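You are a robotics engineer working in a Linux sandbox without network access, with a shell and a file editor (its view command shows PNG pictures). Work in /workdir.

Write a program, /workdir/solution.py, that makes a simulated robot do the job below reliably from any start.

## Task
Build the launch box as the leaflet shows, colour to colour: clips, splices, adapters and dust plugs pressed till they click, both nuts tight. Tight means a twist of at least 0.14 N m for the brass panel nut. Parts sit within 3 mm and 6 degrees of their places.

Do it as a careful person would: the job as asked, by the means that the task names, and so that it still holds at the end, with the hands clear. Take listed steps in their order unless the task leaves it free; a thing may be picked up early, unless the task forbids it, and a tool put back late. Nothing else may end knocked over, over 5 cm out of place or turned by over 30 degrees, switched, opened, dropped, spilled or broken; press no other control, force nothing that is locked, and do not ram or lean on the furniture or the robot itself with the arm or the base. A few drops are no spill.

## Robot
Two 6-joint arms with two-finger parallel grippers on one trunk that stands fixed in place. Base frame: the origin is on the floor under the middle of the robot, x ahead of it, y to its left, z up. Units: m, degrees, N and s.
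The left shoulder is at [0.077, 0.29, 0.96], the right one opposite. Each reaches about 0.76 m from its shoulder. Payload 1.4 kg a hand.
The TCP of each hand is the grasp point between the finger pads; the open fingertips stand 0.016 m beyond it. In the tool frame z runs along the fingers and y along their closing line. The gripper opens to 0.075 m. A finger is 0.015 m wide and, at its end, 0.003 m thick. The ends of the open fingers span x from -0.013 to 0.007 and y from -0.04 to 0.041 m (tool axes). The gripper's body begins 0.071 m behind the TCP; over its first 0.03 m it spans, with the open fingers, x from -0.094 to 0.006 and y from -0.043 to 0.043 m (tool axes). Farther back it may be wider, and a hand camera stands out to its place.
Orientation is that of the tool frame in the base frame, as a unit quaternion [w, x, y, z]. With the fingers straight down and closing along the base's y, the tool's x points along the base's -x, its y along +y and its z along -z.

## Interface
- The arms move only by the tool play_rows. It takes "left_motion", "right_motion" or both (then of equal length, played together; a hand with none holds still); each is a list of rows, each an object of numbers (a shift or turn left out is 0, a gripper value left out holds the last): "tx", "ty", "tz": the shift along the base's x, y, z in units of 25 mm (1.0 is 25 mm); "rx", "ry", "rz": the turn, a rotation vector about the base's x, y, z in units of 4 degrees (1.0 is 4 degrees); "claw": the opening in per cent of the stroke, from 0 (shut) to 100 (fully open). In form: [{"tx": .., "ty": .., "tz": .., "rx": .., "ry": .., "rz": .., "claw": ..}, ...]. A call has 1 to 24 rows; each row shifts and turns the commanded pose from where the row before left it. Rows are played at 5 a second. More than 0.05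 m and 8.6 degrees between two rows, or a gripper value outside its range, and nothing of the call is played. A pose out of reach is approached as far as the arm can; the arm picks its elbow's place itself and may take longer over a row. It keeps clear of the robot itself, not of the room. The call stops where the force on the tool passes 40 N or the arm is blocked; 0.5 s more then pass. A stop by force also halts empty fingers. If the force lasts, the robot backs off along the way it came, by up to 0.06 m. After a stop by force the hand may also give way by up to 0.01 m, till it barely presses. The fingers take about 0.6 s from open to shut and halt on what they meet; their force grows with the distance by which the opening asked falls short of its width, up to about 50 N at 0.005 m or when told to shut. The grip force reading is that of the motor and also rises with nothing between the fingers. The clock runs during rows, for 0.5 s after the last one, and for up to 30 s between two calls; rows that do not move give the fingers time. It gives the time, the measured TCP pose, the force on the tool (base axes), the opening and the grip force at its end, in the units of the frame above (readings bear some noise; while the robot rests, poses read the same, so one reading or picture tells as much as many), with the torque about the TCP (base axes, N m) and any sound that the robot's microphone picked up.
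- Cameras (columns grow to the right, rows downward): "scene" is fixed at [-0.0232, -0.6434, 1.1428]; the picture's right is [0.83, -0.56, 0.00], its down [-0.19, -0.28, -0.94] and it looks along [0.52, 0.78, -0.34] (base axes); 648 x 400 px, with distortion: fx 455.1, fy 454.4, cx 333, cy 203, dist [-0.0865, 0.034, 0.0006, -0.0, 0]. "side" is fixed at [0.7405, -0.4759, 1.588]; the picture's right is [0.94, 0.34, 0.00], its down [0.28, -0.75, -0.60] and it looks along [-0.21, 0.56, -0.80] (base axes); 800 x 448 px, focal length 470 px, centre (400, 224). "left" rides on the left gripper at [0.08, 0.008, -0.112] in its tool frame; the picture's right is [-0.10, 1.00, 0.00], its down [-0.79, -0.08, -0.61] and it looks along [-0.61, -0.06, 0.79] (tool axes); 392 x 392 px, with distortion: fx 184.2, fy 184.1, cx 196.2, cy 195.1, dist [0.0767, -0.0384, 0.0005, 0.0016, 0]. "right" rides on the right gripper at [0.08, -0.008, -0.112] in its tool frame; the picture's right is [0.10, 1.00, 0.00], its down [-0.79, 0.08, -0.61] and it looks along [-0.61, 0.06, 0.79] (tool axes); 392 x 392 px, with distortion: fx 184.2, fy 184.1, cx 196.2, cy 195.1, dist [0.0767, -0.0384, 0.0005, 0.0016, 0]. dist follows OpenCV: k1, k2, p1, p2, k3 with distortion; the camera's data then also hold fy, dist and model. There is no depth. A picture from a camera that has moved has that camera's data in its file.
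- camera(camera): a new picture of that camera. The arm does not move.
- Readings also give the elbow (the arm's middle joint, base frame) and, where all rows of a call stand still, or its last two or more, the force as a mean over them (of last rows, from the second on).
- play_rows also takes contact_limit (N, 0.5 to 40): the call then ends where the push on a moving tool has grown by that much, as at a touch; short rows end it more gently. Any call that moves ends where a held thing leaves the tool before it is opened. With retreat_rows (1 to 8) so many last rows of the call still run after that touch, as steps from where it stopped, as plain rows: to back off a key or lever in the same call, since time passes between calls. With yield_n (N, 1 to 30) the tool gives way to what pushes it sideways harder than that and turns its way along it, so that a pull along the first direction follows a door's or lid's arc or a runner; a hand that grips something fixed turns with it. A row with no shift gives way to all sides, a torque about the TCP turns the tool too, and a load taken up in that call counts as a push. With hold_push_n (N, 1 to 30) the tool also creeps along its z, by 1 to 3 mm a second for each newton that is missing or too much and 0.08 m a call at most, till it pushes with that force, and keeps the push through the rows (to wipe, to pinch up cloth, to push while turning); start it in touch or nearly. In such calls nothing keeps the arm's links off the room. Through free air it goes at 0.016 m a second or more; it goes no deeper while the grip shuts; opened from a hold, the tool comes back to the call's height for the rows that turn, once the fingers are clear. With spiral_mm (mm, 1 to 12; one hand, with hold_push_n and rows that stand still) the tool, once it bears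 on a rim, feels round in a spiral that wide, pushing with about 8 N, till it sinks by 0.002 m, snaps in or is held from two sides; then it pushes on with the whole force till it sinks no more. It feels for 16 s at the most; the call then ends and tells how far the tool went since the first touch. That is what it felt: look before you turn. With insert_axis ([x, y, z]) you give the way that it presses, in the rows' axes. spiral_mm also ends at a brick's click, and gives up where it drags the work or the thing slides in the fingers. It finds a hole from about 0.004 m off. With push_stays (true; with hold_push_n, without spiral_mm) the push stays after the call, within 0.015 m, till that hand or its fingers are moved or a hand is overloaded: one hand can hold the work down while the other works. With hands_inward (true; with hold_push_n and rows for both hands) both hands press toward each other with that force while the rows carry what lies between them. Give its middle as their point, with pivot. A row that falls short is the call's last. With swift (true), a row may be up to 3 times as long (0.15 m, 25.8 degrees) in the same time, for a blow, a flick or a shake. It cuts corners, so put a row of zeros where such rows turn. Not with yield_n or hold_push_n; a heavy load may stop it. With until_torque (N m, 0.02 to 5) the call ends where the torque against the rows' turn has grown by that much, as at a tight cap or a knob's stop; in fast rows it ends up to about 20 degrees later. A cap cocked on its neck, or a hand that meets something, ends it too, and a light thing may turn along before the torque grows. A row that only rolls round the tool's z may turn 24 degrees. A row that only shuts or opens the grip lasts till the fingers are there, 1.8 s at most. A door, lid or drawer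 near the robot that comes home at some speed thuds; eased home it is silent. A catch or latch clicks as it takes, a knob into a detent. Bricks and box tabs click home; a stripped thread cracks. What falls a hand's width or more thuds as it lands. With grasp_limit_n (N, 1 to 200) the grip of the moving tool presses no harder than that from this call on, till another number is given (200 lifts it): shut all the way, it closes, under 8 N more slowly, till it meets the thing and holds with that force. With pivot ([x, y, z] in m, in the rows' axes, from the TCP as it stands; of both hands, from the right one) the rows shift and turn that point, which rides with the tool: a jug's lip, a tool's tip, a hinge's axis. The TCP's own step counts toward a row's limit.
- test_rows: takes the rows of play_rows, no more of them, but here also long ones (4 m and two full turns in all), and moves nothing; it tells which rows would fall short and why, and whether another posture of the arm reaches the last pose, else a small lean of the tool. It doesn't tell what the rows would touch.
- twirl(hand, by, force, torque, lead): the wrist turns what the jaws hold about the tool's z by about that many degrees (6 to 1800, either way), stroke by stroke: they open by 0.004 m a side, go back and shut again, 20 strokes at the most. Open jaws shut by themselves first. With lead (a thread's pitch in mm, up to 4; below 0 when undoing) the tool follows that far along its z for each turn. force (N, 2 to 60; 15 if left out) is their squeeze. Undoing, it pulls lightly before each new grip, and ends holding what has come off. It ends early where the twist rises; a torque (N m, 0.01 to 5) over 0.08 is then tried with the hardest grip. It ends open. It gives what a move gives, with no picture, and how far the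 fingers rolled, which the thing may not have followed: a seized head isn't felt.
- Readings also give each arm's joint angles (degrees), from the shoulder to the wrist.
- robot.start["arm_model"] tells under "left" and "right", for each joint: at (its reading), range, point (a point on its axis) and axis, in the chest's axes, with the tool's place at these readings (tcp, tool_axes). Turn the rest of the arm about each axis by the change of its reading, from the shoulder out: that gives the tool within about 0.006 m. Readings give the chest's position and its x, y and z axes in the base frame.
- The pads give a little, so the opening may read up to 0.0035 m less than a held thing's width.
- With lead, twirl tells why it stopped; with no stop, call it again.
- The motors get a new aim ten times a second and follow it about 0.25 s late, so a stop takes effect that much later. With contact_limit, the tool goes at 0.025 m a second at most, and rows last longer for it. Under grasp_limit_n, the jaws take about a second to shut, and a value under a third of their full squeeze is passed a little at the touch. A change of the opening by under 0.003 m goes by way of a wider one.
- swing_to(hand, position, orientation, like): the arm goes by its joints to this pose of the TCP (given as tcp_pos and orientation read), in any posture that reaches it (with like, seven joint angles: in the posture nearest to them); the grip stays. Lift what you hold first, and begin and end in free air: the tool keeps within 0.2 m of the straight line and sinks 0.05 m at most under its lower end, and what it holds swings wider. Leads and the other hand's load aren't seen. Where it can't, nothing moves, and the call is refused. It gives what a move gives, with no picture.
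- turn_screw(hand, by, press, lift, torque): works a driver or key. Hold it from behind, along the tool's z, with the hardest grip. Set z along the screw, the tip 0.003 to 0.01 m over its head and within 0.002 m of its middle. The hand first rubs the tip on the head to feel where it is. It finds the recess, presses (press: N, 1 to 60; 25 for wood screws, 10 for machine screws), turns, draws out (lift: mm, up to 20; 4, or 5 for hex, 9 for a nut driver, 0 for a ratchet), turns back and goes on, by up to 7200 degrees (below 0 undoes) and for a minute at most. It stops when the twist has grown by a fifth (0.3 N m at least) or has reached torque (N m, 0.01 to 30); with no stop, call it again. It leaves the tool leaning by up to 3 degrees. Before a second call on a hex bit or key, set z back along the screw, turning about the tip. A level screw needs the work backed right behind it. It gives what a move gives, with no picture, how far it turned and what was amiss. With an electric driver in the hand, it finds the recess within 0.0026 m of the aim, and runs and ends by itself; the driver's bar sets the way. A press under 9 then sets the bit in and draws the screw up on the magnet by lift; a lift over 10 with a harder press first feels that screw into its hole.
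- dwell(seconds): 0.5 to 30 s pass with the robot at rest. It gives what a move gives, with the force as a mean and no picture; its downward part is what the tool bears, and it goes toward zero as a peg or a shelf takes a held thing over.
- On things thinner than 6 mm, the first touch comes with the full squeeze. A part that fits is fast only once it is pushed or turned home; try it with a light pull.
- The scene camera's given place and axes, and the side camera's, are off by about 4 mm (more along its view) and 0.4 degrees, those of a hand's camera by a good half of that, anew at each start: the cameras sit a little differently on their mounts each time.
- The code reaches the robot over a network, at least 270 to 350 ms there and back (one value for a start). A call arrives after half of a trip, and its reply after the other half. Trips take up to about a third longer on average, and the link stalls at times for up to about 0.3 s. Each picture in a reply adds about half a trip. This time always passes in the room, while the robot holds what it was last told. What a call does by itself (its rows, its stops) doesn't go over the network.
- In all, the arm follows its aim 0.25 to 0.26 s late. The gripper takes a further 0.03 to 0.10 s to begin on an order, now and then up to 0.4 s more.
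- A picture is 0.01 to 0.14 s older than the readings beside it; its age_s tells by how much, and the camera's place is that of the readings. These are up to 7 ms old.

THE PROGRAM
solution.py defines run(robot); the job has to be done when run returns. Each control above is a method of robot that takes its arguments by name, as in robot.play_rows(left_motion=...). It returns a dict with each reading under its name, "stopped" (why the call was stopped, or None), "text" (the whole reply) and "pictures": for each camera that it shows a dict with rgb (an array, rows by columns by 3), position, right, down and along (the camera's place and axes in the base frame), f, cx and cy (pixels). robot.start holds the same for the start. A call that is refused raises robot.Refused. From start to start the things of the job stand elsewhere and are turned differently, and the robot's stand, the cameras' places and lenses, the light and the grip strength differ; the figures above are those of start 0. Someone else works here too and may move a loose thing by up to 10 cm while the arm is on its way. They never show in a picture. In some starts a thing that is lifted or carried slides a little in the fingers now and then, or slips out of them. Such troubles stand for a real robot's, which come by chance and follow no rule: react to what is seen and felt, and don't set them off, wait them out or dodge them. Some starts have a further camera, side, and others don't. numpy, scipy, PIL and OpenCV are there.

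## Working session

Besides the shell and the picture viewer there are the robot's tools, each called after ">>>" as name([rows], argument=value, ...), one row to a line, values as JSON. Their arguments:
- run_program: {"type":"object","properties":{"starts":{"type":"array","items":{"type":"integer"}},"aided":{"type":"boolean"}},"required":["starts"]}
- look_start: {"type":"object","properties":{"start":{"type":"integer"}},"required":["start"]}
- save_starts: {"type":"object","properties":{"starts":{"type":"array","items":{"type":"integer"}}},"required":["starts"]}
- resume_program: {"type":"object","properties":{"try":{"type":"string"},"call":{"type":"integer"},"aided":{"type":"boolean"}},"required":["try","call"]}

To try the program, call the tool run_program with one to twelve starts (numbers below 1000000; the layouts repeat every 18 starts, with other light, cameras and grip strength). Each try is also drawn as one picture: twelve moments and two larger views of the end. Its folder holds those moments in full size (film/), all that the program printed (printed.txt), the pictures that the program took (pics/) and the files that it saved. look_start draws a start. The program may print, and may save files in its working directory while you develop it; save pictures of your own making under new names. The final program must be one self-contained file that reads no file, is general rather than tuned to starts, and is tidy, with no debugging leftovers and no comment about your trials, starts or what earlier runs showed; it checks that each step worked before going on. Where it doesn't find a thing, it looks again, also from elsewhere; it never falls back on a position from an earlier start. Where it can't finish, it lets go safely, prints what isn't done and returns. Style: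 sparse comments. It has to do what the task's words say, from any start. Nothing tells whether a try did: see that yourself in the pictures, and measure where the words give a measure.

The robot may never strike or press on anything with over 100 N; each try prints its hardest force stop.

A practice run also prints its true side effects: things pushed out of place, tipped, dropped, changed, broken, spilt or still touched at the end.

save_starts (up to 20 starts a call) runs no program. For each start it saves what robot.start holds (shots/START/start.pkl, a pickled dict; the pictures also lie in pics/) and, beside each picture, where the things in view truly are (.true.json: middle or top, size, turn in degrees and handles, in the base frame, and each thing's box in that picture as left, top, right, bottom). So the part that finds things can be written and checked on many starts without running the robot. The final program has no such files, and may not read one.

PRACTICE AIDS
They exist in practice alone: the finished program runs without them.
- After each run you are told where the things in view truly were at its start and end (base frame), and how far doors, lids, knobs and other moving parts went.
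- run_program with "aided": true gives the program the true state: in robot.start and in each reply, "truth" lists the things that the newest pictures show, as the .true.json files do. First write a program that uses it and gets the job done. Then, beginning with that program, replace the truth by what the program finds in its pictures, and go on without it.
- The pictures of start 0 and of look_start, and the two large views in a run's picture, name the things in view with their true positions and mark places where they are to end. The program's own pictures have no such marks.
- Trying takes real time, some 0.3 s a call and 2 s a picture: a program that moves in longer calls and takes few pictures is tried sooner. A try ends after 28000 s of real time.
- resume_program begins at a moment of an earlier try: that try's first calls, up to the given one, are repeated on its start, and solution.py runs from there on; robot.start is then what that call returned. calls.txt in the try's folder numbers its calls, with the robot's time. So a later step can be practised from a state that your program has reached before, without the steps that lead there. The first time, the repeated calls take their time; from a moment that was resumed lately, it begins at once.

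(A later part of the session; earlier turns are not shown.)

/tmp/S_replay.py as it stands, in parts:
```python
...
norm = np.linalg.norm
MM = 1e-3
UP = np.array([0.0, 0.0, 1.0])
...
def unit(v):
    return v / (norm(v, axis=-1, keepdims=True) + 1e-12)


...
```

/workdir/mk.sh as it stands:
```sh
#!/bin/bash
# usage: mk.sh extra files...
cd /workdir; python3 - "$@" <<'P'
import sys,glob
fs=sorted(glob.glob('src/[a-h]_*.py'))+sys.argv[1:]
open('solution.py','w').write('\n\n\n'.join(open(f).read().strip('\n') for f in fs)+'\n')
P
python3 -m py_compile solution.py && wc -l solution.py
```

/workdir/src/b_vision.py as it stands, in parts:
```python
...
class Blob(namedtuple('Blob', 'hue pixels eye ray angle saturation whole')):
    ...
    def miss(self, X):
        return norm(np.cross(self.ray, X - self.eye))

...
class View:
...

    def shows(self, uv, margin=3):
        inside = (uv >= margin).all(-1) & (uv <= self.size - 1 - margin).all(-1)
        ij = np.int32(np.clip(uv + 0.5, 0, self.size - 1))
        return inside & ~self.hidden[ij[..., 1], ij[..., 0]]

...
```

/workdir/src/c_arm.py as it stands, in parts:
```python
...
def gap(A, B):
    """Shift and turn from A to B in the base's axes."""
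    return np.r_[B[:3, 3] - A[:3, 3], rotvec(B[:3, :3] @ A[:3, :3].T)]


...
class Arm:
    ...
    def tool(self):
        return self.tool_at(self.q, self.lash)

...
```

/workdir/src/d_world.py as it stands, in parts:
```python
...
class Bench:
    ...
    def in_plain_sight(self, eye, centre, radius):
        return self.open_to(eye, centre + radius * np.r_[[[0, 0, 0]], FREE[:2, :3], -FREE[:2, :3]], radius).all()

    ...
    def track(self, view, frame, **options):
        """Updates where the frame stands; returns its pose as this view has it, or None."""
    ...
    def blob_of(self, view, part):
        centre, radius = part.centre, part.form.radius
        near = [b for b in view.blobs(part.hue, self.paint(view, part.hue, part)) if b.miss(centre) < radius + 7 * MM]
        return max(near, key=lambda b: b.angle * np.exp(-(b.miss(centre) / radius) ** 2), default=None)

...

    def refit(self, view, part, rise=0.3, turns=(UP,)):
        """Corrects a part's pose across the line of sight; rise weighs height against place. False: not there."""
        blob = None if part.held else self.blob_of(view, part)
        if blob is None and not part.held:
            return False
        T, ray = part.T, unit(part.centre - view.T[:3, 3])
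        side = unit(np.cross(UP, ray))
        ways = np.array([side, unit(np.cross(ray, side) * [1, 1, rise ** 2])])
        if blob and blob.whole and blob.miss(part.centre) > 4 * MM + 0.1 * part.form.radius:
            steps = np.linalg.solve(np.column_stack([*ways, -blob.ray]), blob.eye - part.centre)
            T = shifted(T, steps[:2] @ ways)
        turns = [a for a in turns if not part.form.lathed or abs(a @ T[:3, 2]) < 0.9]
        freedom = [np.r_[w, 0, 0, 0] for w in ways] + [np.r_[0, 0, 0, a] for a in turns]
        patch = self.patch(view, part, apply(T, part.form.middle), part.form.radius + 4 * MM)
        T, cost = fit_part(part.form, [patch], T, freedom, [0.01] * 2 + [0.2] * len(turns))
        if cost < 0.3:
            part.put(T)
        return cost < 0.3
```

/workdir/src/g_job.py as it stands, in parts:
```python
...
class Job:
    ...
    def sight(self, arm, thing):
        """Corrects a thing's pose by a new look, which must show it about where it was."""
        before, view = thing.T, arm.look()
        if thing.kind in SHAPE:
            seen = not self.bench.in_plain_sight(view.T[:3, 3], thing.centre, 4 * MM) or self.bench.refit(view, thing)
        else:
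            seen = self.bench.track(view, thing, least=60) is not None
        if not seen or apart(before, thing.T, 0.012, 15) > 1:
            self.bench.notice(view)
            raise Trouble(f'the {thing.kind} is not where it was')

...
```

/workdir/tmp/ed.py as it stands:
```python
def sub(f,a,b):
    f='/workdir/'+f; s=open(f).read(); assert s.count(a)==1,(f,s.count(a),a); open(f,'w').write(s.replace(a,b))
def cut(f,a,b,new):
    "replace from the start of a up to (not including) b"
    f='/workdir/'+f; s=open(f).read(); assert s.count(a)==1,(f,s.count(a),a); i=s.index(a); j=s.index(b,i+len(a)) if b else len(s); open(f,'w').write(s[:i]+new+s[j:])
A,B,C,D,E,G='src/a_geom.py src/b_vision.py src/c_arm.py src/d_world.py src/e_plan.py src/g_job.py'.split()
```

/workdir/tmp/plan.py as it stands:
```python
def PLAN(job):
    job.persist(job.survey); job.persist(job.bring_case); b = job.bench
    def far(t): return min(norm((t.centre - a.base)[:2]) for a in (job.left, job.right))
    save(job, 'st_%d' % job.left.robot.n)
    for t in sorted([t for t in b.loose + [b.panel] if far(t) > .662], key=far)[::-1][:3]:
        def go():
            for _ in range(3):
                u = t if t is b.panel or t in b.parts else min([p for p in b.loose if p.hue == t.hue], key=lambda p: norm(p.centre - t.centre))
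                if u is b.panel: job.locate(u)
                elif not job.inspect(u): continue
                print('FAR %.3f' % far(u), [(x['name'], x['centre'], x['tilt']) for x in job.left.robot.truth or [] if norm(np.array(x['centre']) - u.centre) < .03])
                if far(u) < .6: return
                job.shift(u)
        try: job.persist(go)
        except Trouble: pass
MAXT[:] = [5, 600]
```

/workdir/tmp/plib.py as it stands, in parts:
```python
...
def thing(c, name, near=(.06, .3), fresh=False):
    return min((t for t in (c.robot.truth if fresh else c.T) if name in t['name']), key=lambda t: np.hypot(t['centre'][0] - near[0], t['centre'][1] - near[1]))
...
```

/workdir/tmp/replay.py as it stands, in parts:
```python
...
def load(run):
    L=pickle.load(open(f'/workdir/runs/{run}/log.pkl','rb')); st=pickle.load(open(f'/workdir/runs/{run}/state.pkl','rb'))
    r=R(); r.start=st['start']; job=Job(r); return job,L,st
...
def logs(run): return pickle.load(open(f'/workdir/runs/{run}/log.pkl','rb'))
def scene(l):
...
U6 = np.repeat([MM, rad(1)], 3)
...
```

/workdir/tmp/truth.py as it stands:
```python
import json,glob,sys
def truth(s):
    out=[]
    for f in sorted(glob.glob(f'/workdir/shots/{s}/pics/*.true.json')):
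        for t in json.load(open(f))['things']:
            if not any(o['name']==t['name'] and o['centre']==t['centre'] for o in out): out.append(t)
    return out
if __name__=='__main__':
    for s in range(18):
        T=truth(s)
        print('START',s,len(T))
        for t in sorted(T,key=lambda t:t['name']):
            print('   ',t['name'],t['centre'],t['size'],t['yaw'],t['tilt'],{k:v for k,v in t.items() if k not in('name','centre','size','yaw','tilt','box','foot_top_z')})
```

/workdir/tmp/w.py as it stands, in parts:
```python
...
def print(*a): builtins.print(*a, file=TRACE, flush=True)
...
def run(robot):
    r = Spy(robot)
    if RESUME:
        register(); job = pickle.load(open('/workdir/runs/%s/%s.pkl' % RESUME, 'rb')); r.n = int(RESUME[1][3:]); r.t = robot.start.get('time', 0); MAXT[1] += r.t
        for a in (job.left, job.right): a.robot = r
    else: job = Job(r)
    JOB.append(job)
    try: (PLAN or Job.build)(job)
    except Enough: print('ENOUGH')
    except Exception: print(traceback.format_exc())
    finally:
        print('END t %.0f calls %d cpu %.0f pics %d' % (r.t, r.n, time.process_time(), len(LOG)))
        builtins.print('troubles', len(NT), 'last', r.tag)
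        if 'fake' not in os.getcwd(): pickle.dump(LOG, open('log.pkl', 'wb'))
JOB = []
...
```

View /workdir/tmp/a.png

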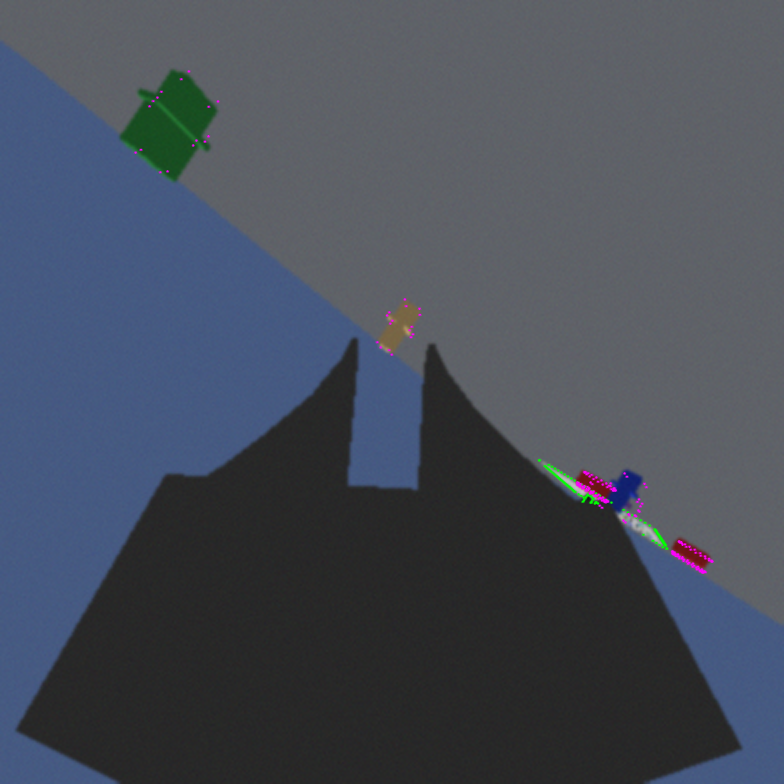

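```bash
cd /workdir/tmp && sed -n '/^class Patch/,$p' ../src/b_vision.py; cat > t53.py <<'E'
from replay import *
import sys
L=pickle.load(open(sys.argv[1],'rb')) if sys.argv[1].endswith('pkl') else logs(sys.argv[1])
for i,l in enumerate(L):
    if not l['tag'].endswith('sight'): continue
    b,v,arm=scene(l); tip=v.tool[:3,3]; p=min(b.loose,key=lambda p:norm(p.centre-tip))
    if norm(p.centre-tip)>.07 or v.tool[2,2]<-.85: continue
    T=p.T; blob=b.blob_of(v,p); ray=unit(p.centre-v.T[:3,3]); ok=b.refit(v,p)
    print(i,p.kind,'elev %.0f'%np.degrees(np.arcsin(-ray[2])),blob and (len(blob.uv) if hasattr(blob,'uv') else '',blob.whole,round(blob.miss(p.centre)*1e3,1)),ok,gap(T,p.T)/U6)
E
for s in 0 11 14; do python3 t53.py 028_start$s; done
```

```text
class Patch:
    """The pixels round a part, reduced to how much of the part's colour each one holds."""

    def __init__(self, view, hue, centre, radius, screened, alike):
        """The part may be covered where screened, and other things of its colour may show where alike."""
        self.view, self.camera = view, inv(view.T)
        X = apply(self.camera, centre)
        uv = view.project(X)
        reach = np.ptp(view.project(X + radius * np.r_[np.eye(3), -np.eye(3)]), axis=0) / 2 + 4
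        self.corner = np.int32(np.clip(uv - reach, 0, view.size - 8))
        self.size = np.int32(np.clip(uv + reach + 1, self.corner + 8, view.size)) - self.corner
        window = np.s_[self.corner[1]:self.corner[1] + self.size[1], self.corner[0]:self.corner[0] + self.size[0]]
        rgb, classes = view.balanced[window], view.colours[window]
        own = classes == hue
        self.use = ~grown(cv2.erode(np.uint8((classes > 0) & ~own), np.ones((3, 3))), 3)
        screened, alike = screened[window], alike[window]
        own &= self.use & ~alike
        self.floor, self.ceiling = np.where(alike, 0, -9)[self.use], np.where(screened, 0, 9)[self.use]
        self.clear = ~(screened | alike)[self.use]
        self.count = int(own.sum())
        mean = rgb[own].mean(0) if self.count else np.array(RGB[next(k for k in CLASS if CLASS[k] == hue)], float)
        around = np.r_[rgb[self.use & ~grown(classes == hue, 3)], np.full((20, 3), 60.0)]
        tint = rgb @ np.linalg.solve(around.T @ around / len(around) + 30 * np.eye(3), mean)
        light = rgb @ [0.299, 0.587, 0.114]
        self.inner = ~(grown(~own, 1) | screened)
        self.tint = tint[self.use] / (np.percentile(tint[own], 80) if self.count else np.inf)
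        self.light = np.float32(light / (np.percentile(light[own], 65) if self.count else 100))

    def misfit(self, shape, T):
        """Residuals of the part at T: its outline in the blurred colour, its faces in the brightness."""
        faces = cv2.GaussianBlur(shape.draw(self.view, self.camera @ T, T[2, :3], self.corner, self.size), (3, 3), 0.45)
        cover = faces.sum(2)
        solid = cover ** 6 * self.use + 1e-6
        around = cv2.GaussianBlur(solid * self.light, (5, 5), 0.8) / cv2.GaussianBlur(solid, (5, 5), 0.8)
        lit = cover * (solid * self.light + (1 - solid) * around)
        B = cv2.GaussianBlur(np.dstack([cover, faces[..., 3], lit]), (7, 7), 1.15)[self.use]
        expect = np.array([0.9, 0, 0] if shape.light else [0.2, 0, 0.75])
        a = np.linalg.solve(B.T * self.clear @ B + 3 * np.eye(3), B.T * self.clear @ self.tint + 3 * expect)
        a *= max(1.0, 0.7 / max(a[0] + a[2], 0.1))
        C, light = faces[self.inner], self.light[self.inner]
        expect = np.r_[0.6 + 0.45 * T[2, :3] ** 2, 1.3 if shape.light else 0.4]
        b = np.linalg.solve(C.T @ C + np.eye(4), C.T @ light + expect)
        b[3] = max(b[3], 1.5 * b[:3].mean()) if shape.light else min(b[3], 0.8 * b[:3].mean())
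        return np.r_[np.clip(B @ a - self.tint, self.floor, self.ceiling), shape.matt * (C @ b - cover[self.inner] * light)]


def refine(residual, x, step, rounds=6):
    """Gauss-Newton with central differences; returns the parameters and the sum of squares."""
    r = residual(x)
    for _ in range(rounds):
        J = np.column_stack([(residual(x + e) - residual(x - e)) / 2 for e in np.diag(step)])
        d = -np.linalg.solve(J.T @ J + 1e-3 * np.eye(len(x)), J.T @ r)
        d /= max(1.0, abs(d).max() / 8)
        for gain in (1.0, 0.4):
            trial = residual(x + gain * d * step)
            if trial @ trial < r @ r:
                x, r = x + gain * d * step, trial
                break
        else:
            break
        if abs(d).max() < 0.15:
            break
    return x, float(r @ r)


SHAPE = {kind: Shape(slabs, 0.05 if kind == 'nut' else 0.4) for kind, slabs in SHAPES.items()}


def fit_part(shape, patches, T, freedom, spread, rounds=6):
    """Fits a part's pose. Each row of freedom is a shift and a turn about its middle, with its spread."""
    middle, freedom, spread = apply(T, shape.middle), np.asarray(freedom, float), np.asarray(spread, float)

    def at(x):
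        v = x @ freedom
        return shifted(turned(T, v[3:], middle), v[:3])

    def residual(x):
        return np.concatenate([p.misfit(shape, at(x)) for p in patches] + [0.3 * x / spread])

    step = np.where(norm(freedom[:, :3], axis=1) > 0, 0.35 * MM, rad(2.5))
    x, cost = refine(residual, np.zeros(len(step)), step, rounds)
    return at(x), cost / max(1, sum(p.count for p in patches))
41 adapter elev 20 ('', True, np.float64(1.8)) True [-1.83 -1.47 -0.56  0.    0.    0.58]
42 adapter elev 11 ('', True, np.float64(2.1)) True [-0.76  0.38 -0.14  0.    0.    2.92]
43 clip elev 32 ('', True, np.float64(0.8)) True [-2.27 -3.09 -0.38  0.    0.    0.  ]
44 clip elev 27 None False [0. 0. 0. 0. 0. 0.]
48 clip elev 38 ('', False, np.float64(0.6)) True [ 4.85 -0.93  0.44  0.    0.    0.  ]
49 clip elev 32 ('', False, np.float64(3.8)) True [ 0.97  0.92 -0.03  0.    0.    0.  ]
55 clip elev 33 ('', True, np.float64(0.7)) True [-1.57 -3.29 -0.27  0.    0.    0.  ]
56 clip elev 27 ('', False, np.float64(2.6)) True [-0.7  -1.54 -0.17  0.    0.    0.  ]
60 plug elev 23 ('', True, np.float64(1.2)) True [-0.73 -0.76 -0.16  0.    0.   -0.33]
61 plug elev 15 ('', True, np.float64(1.8)) True [0.16 0.04 0.05 0.   0.   0.48]
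68 adapter elev 14 ('', True, np.float64(0.5)) True [ 1.46  1.47 -0.26  0.    0.   -1.39]
69 adapter elev 13 ('', True, np.float64(0.8)) True [ 0.35 -0.31  0.17  0.    0.   -2.73]
72 adapter elev 21 ('', True, np.float64(1.6)) True [ 6.58 -0.41  0.75  0.    0.   -2.39]
75 adapter elev 24 ('', True, np.float64(2.0)) True [ 6.21 -0.64  0.65  0.    0.    2.62]
76 adapter elev 18 ('', True, np.float64(1.0)) True [ 3.06  0.3   0.34  0.    0.   -3.68]
83 adapter elev 24 ('', True, np.float64(1.8)) True [-0.28  2.3   0.23  0.    0.   -0.66]
84 adapter elev 16 ('', True, np.float64(2.2)) True [ 0.97 -0.73  0.12  0.    0.   -2.41]
40 splice elev 28 ('', True, np.float64(0.5)) True [ 0.53  3.55 -0.44  0.    0.    1.11]
41 splice elev 24 ('', True, np.float64(11.1)) False [0. 0. 0. 0. 0. 0.]
45 splice elev 31 ('', True, np.float64(3.2)) True [-2.52 -0.55 -0.37  0.    0.   -0.55]
46 splice elev 25 ('', True, np.float64(3.5)) True [-3.08  0.26 -0.6   0.    0.   -0.87]
50 splice elev 30 ('', True, np.float64(0.6)) True [-2.13 -1.07 -0.07  0.    0.   -0.06]
51 splice elev 24 ('', True, np.float64(3.0)) True [-0.4   0.85 -0.19  0.    0.    0.58]
55 splice elev 48 ('', True, np.float64(1.1)) True [-0.36  0.78 -0.07  0.    0.   -0.5 ]
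56 splice elev 43 ('', False, np.float64(5.9)) True [ 0.12 -0.24  0.03  0.    0.    0.66]
60 adapter elev 18 ('', True, np.float64(1.9)) True [-2.36  0.57 -0.23  0.    0.    1.61]
61 adapter elev 11 ('', True, np.float64(2.2)) True [ 0.85 -1.99 -0.6   0.    0.    0.65]
```

```bash
cd /workdir && sed -i "s/if 'fake' not in os.getcwd(): pickle.dump/pickle.dump/" tmp/w.py && cd tmp && python3 - <<'P'
from ed import *
sub(G,'''            seen = not self.bench.in_plain_sight(view.T[:3, 3], thing.centre, 4 * MM) or self.bench.refit(view, thing)
''','''            steep = unit(view.T[:3, 3] - thing.centre)[2]
            seen = (not self.bench.in_plain_sight(view.T[:3, 3], thing.centre, 4 * MM)
                    or self.bench.refit(view, thing, np.interp(steep, [0.25, 0.6], [0.8, 0.3]), [UP] * int(steep > 0.3)))
''')
P
cd ..; ./mk.sh tmp/dev.py tmp/w.py tmp/plan.py; export OMP_NUM_THREADS=1 OPENBLAS_NUM_THREADS=1; timeout 300 python3 tmp/fake.py 9 | tail -5; cut -c1-150 trace.txt | tail -32; cd tmp; python3 t53.py /tmp/fake9/log.pkl
```

```text
2546 solution.py
   [fake] 409 hand in brass nut
   [fake] 411 hand in table 2.2
   [fake] 411 hand in brass nut
troubles 2 last 
FAKE 9 sim 429 real 23 pics 84 fitted 0 tight [False, False] hits ['dropped plug from 22', 'hand in brass nut', 'hand in yellow spool']
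            -> width 10.8 grip [-0.   -0.65  1.5   0.99  0.    0.  ]
  304 #178  set_down left 
  319 #187 inspect plug/3(459,137,0.0 y92 t0)
           -> True plug/3(458,133,0.0 y112 t0)
FAR 0.431 []
  331 #194 locate panel/None(743,479,0.0 y-91 t0)
  331 #194  search 
  331 #194  search 
FAR 0.706 []
  335 #196 shift panel/None(743,479,0.0 y-91 t0)
  335 #196  clear place/None(532,589,0.0 y-10 t0) panel/None(743,479,0.0 y-91 t0)
  335 #196  take left panel/None(743,479,0.0 y-91 t0) G(c10.8 p58 o75)
            -> width 64.3 grip [ 1.76 -0.17 -0.27 -0.41  0.04  0.03]
  349 #207  set_down left 
  363 #215  locate panel/None(532,589,0.0 y-10 t0)
  363 #215   search 
  363 #215   search 
  366 #217 locate panel/None(532,588,0.0 y-10 t0)
  366 #217  search 
  366 #217  search 
FAR 0.553 []
  368 #219 inspect plug/4(730,-87,0.4 y0 t0)
           -> True plug/4(730,-88,0.0 y68 t0)
FAR 0.703 []
  384 #225 shift plug/4(730,-88,0.0 y68 t0)
  384 #225  take right plug/4(730,-88,0.0 y68 t0) G(c7.4 p54 o27)
            -> width 10.0 grip [ -6.09   2.29   0.5   -1.55  22.16 -41.27]
  398 #236  set_down right 
  411 #243 inspect plug/4(407,137,0.0 y69 t0)
           -> True plug/4(405,138,0.0 y127 t0)
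FAR 0.381 []
END t 428 calls 249 cpu 23 pics 84
55 plug elev 19 ('', True, np.float64(0.1)) True [ 0.53  0.53  0.01  0.    0.   -1.77]
56 plug elev 10 ('', True, np.float64(0.2)) False [0. 0. 0. 0. 0. 0.]
59 plug elev 19 ('', True, np.float64(0.7)) True [ 3.07 -1.08  0.32  0.    0.   -5.85]
60 plug elev 9 ('', True, np.float64(0.7)) False [0. 0. 0. 0. 0. 0.]
63 plug elev 19 ('', True, np.float64(0.1)) True [-1.25 -0.5  -0.09  0.    0.   -4.86]
64 plug elev 10 ('', True, np.float64(0.0)) True [ 1.28  1.43 -0.29  0.    0.    7.42]
78 plug elev 23 ('', True, np.float64(0.6)) True [1.69 0.68 0.31 0.   0.   0.63]
79 plug elev 14 ('', True, np.float64(0.7)) True [0.2  0.2  0.1  0.   0.   0.37]
```

```bash
cd /workdir/tmp && python3 - <<'P'
from ed import *
cut(G,'''            steep = unit(view.T[:3, 3] - thing.centre)[2]
''','''        else:
            seen = self.bench.track(view, thing, least=60)''','''            hidden = not self.bench.in_plain_sight(view.T[:3, 3], thing.centre, 4 * MM)
            seen = hidden or self.bench.correct(view, thing) or view.steepness(thing.centre) < 0.22
''')
sub(G,'''            self.bench.refit(view, thing)
        else:
            self.bench.track(view, thing, least=60, search=False)''','''            if view.steepness(thing.centre) > 0.3:
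                self.bench.correct(view, thing)
        else:
            self.bench.track(view, thing, least=60, search=False)''')
sub(D,'''    def refit(self, view, part, rise=0.3, turns=(UP,)):
''','''    def correct(self, view, part):
        """Refits a standing part. A grazing view tells more of its height and nothing of its turn."""
        steep = view.steepness(part.centre)
        return self.refit(view, part, np.interp(steep, [0.25, 0.6], [0.8, 0.3]), [UP] * int(steep > 0.3))

    def refit(self, view, part, rise, turns):
''')
sub(B,'''    def shows(self''','''    def steepness(self, X):
        return unit(self.T[:3, 3] - X)[2]

    def shows(self''')
P
sed -i 's/b.refit(v,p)/b.correct(v,p)/' t53.py; cd ..; ./mk.sh tmp/dev.py tmp/w.py tmp/plan.py; export OMP_NUM_THREADS=1 OPENBLAS_NUM_THREADS=1; timeout 300 python3 tmp/fake.py 9 | tail -5; cut -c1-150 trace.txt | tail -42 | head -24
```

```text
2554 solution.py
troubles 0 last 
FAKE 9 sim 375 real 21 pics 76 fitted 0 tight [False, False] hits []
  221 #127    search 
  221 #127    search 
  223 #129  locate case/None(465,296,0.0 y-88 t0)
  223 #129   search 
  223 #129   search 
  225 #131 inspect plug/3(727,3,0.7 y0 t0)
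           -> True plug/3(725,4,0.0 y53 t0)
FAR 0.728 []
  231 #135 shift plug/3(725,4,0.0 y53 t0)
  231 #135  take left plug/3(725,4,0.0 y53 t0) G(c16.3 p58 o30)
            -> width 9.2 grip [-0.   -0.12  1.34  0.36  0.    0.  ]
  245 #146  set_down left 
  261 #155 inspect plug/3(459,131,0.0 y94 t0)
           -> True plug/3(460,129,0.0 y100 t0)
FAR 0.435 []
  272 #162 locate panel/None(743,479,0.0 y-91 t0)
  272 #162  search 
  272 #162  search 
FAR 0.706 []
  276 #164 shift panel/None(743,479,0.0 y-91 t0)
  276 #164  clear place/None(492,635,0.0 y-10 t0) panel/None(743,479,0.0 y-91 t0)
  276 #164  take left panel/None(743,479,0.0 y-91 t0) G(c10.8 p58 o75)
            -> width 64.3 grip [ 1.67 -0.06 -0.72 -0.25 -0.4  -0.02]
  290 #175  set_down left 
```

>>> run_program(starts=[9,27,14,0,11], aided=true)

```text
start 9: the program ran to its end; ended at 559 s after 429 calls; force stops 0; side effects: none; picture: runs/030_start9/film.png
truly, at the start (base frame, m): launch case middle [0.552, 0.169, 0.769], turned -91.0 degrees; yellow launch spool middle [0.514, 0.467, 0.753], turned -14.0 degrees; orange launch spool middle [0.414, 0.471, 0.753], turned -16.0 degrees; port panel middle [0.742, 0.482, 0.754], turned -91.0 degrees; hub clip middle [0.639, 0.336, 0.746], turned 86.0 degrees; hub clip middle [0.701, 0.243, 0.746], turned 23.0 degrees; mechanical splice middle [0.697, 0.271, 0.743], turned -36.0 degrees; mechanical splice middle [0.451, 0.23, 0.743], turned -103.0 degrees; brass panel nut middle [0.415, -0.066, 0.749], turned -17.0 degrees; brass panel nut middle [0.468, 0.005, 0.749], turned -102.0 degrees; blue panel adapter middle [0.398, -0.017, 0.753], turned 25.0 degrees; blue dust plug middle [0.658, 0.128, 0.75], turned -91.0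 degrees; green panel adapter middle [0.397, -0.18, 0.753], turned -52.0 degrees; green dust plug middle [0.731, -0.085, 0.75], turned -109.0 degrees; beige panel adapter middle [0.671, -0.117, 0.753], turned -170.0 degrees; beige dust plug middle [0.727, 0.005, 0.75], turned 53.0 degrees
truly, at the end (base frame, m): launch case middle [0.445, 0.306, 0.769], turned 89.0 degrees; yellow launch spool middle [0.514, 0.467, 0.753], turned -14.0 degrees; orange launch spool middle [0.414, 0.471, 0.753], turned -16.0 degrees; port panel middle [0.742, 0.482, 0.754], turned -91.0 degrees; hub clip middle [0.639, 0.336, 0.746], turned 86.0 degrees; hub clip middle [0.701, 0.243, 0.746], turned 23.0 degrees; mechanical splice middle [0.697, 0.271, 0.743], turned -36.0 degrees; mechanical splice middle [0.406, 0.158, 0.744], turned -87.0 degrees; brass panel nut middle [0.415, -0.066, 0.749], turned -17.0 degrees; brass panel nut middle [0.468, 0.005, 0.749], turned -102.0 degrees; blue panel adapter middle [0.398, -0.017, 0.753], turned 25.0 degrees; blue dust plug middle [0.658, 0.128, 0.75], turned -91.0 degrees; green panel adapter middle [0.397, -0.18, 0.753], turned -52.0 degrees; green dust plug middle [0.731, -0.085, 0.75], turned -109.0 degrees; beige panel adapter middle [0.671, -0.117, 0.753], turned -170.0 degrees; beige dust plug middle [0.727, 0.005, 0.75], turned 53.0 degrees
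troubles 5 last

start 27: the program ran to its end; ended at 624 s after 490 calls; force stops 0; side effects: none; picture: runs/030_start27/film.png
truly, at the start (base frame, m): launch case middle [0.552, 0.17, 0.769], turned -91.0 degrees; yellow launch spool middle [0.514, 0.467, 0.753], turned -14.0 degrees; orange launch spool middle [0.414, 0.471, 0.753], turned -16.0 degrees; port panel middle [0.742, 0.483, 0.754], turned -91.0 degrees; hub clip middle [0.639, 0.336, 0.746], turned 86.0 degrees; hub clip middle [0.701, 0.243, 0.746], turned 23.0 degrees; mechanical splice middle [0.697, 0.271, 0.743], turned -36.0 degrees; mechanical splice middle [0.451, 0.23, 0.743], turned -103.0 degrees; brass panel nut middle [0.415, -0.066, 0.749], turned -17.0 degrees; brass panel nut middle [0.468, 0.005, 0.749], turned -102.0 degrees; blue panel adapter middle [0.398, -0.017, 0.753], turned 25.0 degrees; blue dust plug middle [0.658, 0.128, 0.75], turned -91.0 degrees; green panel adapter middle [0.397, -0.18, 0.753], turned -52.0 degrees; green dust plug middle [0.731, -0.085, 0.75], turned -109.0 degrees; beige panel adapter middle [0.671, -0.117, 0.753], turned -170.0 degrees; beige dust plug middle [0.727, 0.005, 0.75], turned 53.0 degrees
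truly, at the end (base frame, m): launch case middle [0.454, 0.301, 0.769], turned -91.0 degrees; yellow launch spool middle [0.514, 0.467, 0.753], turned -14.0 degrees; orange launch spool middle [0.414, 0.471, 0.753], turned -16.0 degrees; port panel middle [0.742, 0.483, 0.754], turned -91.0 degrees; hub clip middle [0.639, 0.336, 0.746], turned 86.0 degrees; hub clip middle [0.701, 0.243, 0.746], turned 23.0 degrees; mechanical splice middle [0.697, 0.271, 0.743], turned -36.0 degrees; mechanical splice middle [0.409, 0.577, 0.744], turned -99.0 degrees; brass panel nut middle [0.415, -0.066, 0.749], turned -17.0 degrees; brass panel nut middle [0.468, 0.005, 0.749], turned -102.0 degrees; blue panel adapter middle [0.398, -0.017, 0.753], turned 25.0 degrees; blue dust plug middle [0.658, 0.128, 0.75], turned -91.0 degrees; green panel adapter middle [0.397, -0.18, 0.753], turned -52.0 degrees; green dust plug middle [0.731, -0.085, 0.75], turned -109.0 degrees; beige panel adapter middle [0.419, 0.153, 0.753], turned -124.0 degrees; beige dust plug middle [0.403, 0.025, 0.75], turned -66.0 degrees
troubles 2 last

start 14: the program ran to its end; ended at 474 s after 328 calls; force stops 0; side effects: none; picture: runs/030_start14/film.png
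truly, at the start (base frame, m): launch case middle [0.549, 0.152, 0.769], turned -90.0 degrees; yellow launch spool middle [0.429, 0.45, 0.753], turned -3.0 degrees; orange launch spool middle [0.371, 0.336, 0.753], turned -88.0 degrees; port panel middle [0.595, 0.452, 0.754], turned -52.0 degrees; hub clip middle [0.425, 0.219, 0.746], turned 79.0 degrees; hub clip middle [0.343, 0.076, 0.746], turned 23.0 degrees; mechanical splice middle [0.52, -0.018, 0.749], turned -98.0 degrees; mechanical splice middle [0.688, 0.028, 0.743], turned 44.0 degrees; brass panel nut middle [0.439, -0.047, 0.749], turned 94.0 degrees; brass panel nut middle [0.474, -0.16, 0.749], turned 66.0 degrees; blue panel adapter middle [0.438, 0.007, 0.753], turned 15.0 degrees; blue dust plug middle [0.374, 0.029, 0.75], turned 95.0 degrees; green panel adapter middle [0.396, -0.039, 0.753], turned 93.0 degrees; green dust plug middle [0.708, 0.202, 0.75], turned -10.0 degrees; beige panel adapter middle [0.42, -0.103, 0.753], turned 125.0 degrees; beige dust plug middle [0.639, 0.017, 0.75], turned 51.0 degrees
truly, at the end (base frame, m): launch case middle [0.458, 0.249, 0.769], turned -106.0 degrees; yellow launch spool middle [0.429, 0.45, 0.753], turned -3.0 degrees; orange launch spool middle [0.371, 0.336, 0.753], turned -88.0 degrees; port panel middle [0.595, 0.452, 0.754], turned -52.0 degrees; hub clip middle [0.387, 0.518, 0.746], turned 167.0 degrees; hub clip middle [0.343, 0.076, 0.746], turned 23.0 degrees; mechanical splice middle [0.52, -0.018, 0.749], turned -98.0 degrees; mechanical splice middle [0.411, 0.572, 0.744], turned 12.0 degrees; brass panel nut middle [0.439, -0.047, 0.749], turned 94.0 degrees; brass panel nut middle [0.474, -0.16, 0.749], turned 66.0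 degrees; blue panel adapter middle [0.438, 0.007, 0.753], turned 15.0 degrees; blue dust plug middle [0.374, 0.029, 0.75], turned 95.0 degrees; green panel adapter middle [0.396, -0.039, 0.753], turned 93.0 degrees; green dust plug middle [0.708, 0.202, 0.75], turned -10.0 degrees; beige panel adapter middle [0.42, -0.103, 0.753], turned 125.0 degrees; beige dust plug middle [0.639, 0.017, 0.75], turned 51.0 degrees
troubles 2 last

start 0: the program ran to its end; ended at 616 s after 436 calls; force stops 0; side effects: none; picture: runs/030_start0/film.png
truly, at the start (base frame, m): launch case middle [0.587, 0.083, 0.769], turned -80.0 degrees; yellow launch spool middle [0.39, 0.32, 0.753], turned 154.0 degrees; orange launch spool middle [0.405, 0.473, 0.753], turned -49.0 degrees; port panel middle [0.585, 0.349, 0.754], turned -135.0 degrees; hub clip middle [0.38, 0.238, 0.746], turned 68.0 degrees; hub clip middle [0.39, 0.155, 0.746], turned -101.0 degrees; mechanical splice middle [0.399, -0.186, 0.743], turned 56.0 degrees; mechanical splice middle [0.444, 0.084, 0.743], turned 27.0 degrees; brass panel nut middle [0.469, -0.077, 0.749], turned -30.0 degrees; brass panel nut middle [0.392, -0.131, 0.749], turned -114.0 degrees; blue panel adapter middle [0.708, -0.075, 0.753], turned 51.0 degrees; blue dust plug middle [0.393, 0.051, 0.75], turned -171.0 degrees; green panel adapter middle [0.471, 0.137, 0.753], turned 31.0 degrees; green dust plug middle [0.417, -0.323, 0.75], turned 64.0 degrees; beige panel adapter middle [0.7, 0.007, 0.753], turned 86.0 degrees; beige dust plug middle [0.655, -0.247, 0.75], turned 67.0 degrees
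truly, at the end (base frame, m): launch case middle [0.461, 0.33, 0.769], turned -73.0 degrees; yellow launch spool middle [0.406, 0.563, 0.753], turned -12.0 degrees; orange launch spool middle [0.405, 0.473, 0.753], turned -49.0 degrees; port panel middle [0.563, 0.526, 0.754], turned -64.0 degrees; hub clip middle [0.38, 0.238, 0.746], turned 68.0 degrees; hub clip middle [0.39, 0.155, 0.746], turned -101.0 degrees; mechanical splice middle [0.399, -0.186, 0.743], turned 56.0 degrees; mechanical splice middle [0.444, 0.084, 0.743], turned 27.0 degrees; brass panel nut middle [0.469, -0.077, 0.749], turned -30.0 degrees; brass panel nut middle [0.392, -0.131, 0.749], turned -114.0 degrees; blue panel adapter middle [0.451, 0.182, 0.753], turned 26.0 degrees; blue dust plug middle [0.393, 0.051, 0.75], turned -171.0 degrees; green panel adapter middle [0.471, 0.137, 0.753], turned 31.0 degrees; green dust plug middle [0.417, -0.323, 0.75], turned 64.0 degrees; beige panel adapter middle [0.393, 0.105, 0.753], turned 120.0 degrees; beige dust plug middle [0.655, -0.247, 0.75], turned 67.0 degrees
troubles 1 last

start 11: the program ran to its end; ended at 605 s after 440 calls; force stops 0; side effects: none; picture: runs/030_start11/film.png
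truly, at the start (base frame, m): launch case middle [0.555, 0.11, 0.769], turned -90.0 degrees; yellow launch spool middle [0.445, 0.325, 0.753], turned 44.0 degrees; orange launch spool middle [0.458, 0.443, 0.753], turned -75.0 degrees; port panel middle [0.604, 0.369, 0.754], turned 92.0 degrees; hub clip middle [0.451, -0.103, 0.746], turned -180.0 degrees; hub clip middle [0.71, 0.063, 0.746], turned -91.0 degrees; mechanical splice middle [0.416, 0.238, 0.743], turned 2.0 degrees; mechanical splice middle [0.445, 0.103, 0.743], turned 133.0 degrees; brass panel nut middle [0.4, 0.14, 0.749], turned -2.0 degrees; brass panel nut middle [0.478, -0.251, 0.749], turned -60.0 degrees; blue panel adapter middle [0.682, -0.08, 0.753], turned 31.0 degrees; blue dust plug middle [0.368, -0.166, 0.75], turned 40.0 degrees; green panel adapter middle [0.689, 0.115, 0.753], turned 119.0 degrees; green dust plug middle [0.699, -0.124, 0.75], turned -5.0 degrees; beige panel adapter middle [0.467, -0.193, 0.753], turned -19.0 degrees; beige dust plug middle [0.434, -0.042, 0.75], turned 4.0 degrees
truly, at the end (base frame, m): launch case middle [0.438, 0.278, 0.769], turned 87.0 degrees; yellow launch spool middle [0.41, 0.529, 0.753], turned -62.0 degrees; orange launch spool middle [0.458, 0.443, 0.753], turned -75.0 degrees; port panel middle [0.604, 0.369, 0.754], turned 92.0 degrees; hub clip middle [0.451, -0.103, 0.746], turned -180.0 degrees; hub clip middle [0.483, 0.134, 0.746], turned -43.0 degrees; mechanical splice middle [0.399, 0.595, 0.744], turned 58.0 degrees; mechanical splice middle [0.445, 0.103, 0.743], turned 133.0 degrees; brass panel nut middle [0.4, 0.14, 0.749], turned -2.0 degrees; brass panel nut middle [0.478, -0.251, 0.749], turned -60.0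 degrees; blue panel adapter middle [0.682, -0.08, 0.753], turned 31.0 degrees; blue dust plug middle [0.368, -0.166, 0.75], turned 40.0 degrees; green panel adapter middle [0.689, 0.115, 0.753], turned 119.0 degrees; green dust plug middle [0.514, 0.078, 0.75], turned 47.0 degrees; beige panel adapter middle [0.467, -0.193, 0.753], turned -19.0 degrees; beige dust plug middle [0.434, -0.042, 0.75], turned 4.0 degrees
troubles 0 last
```

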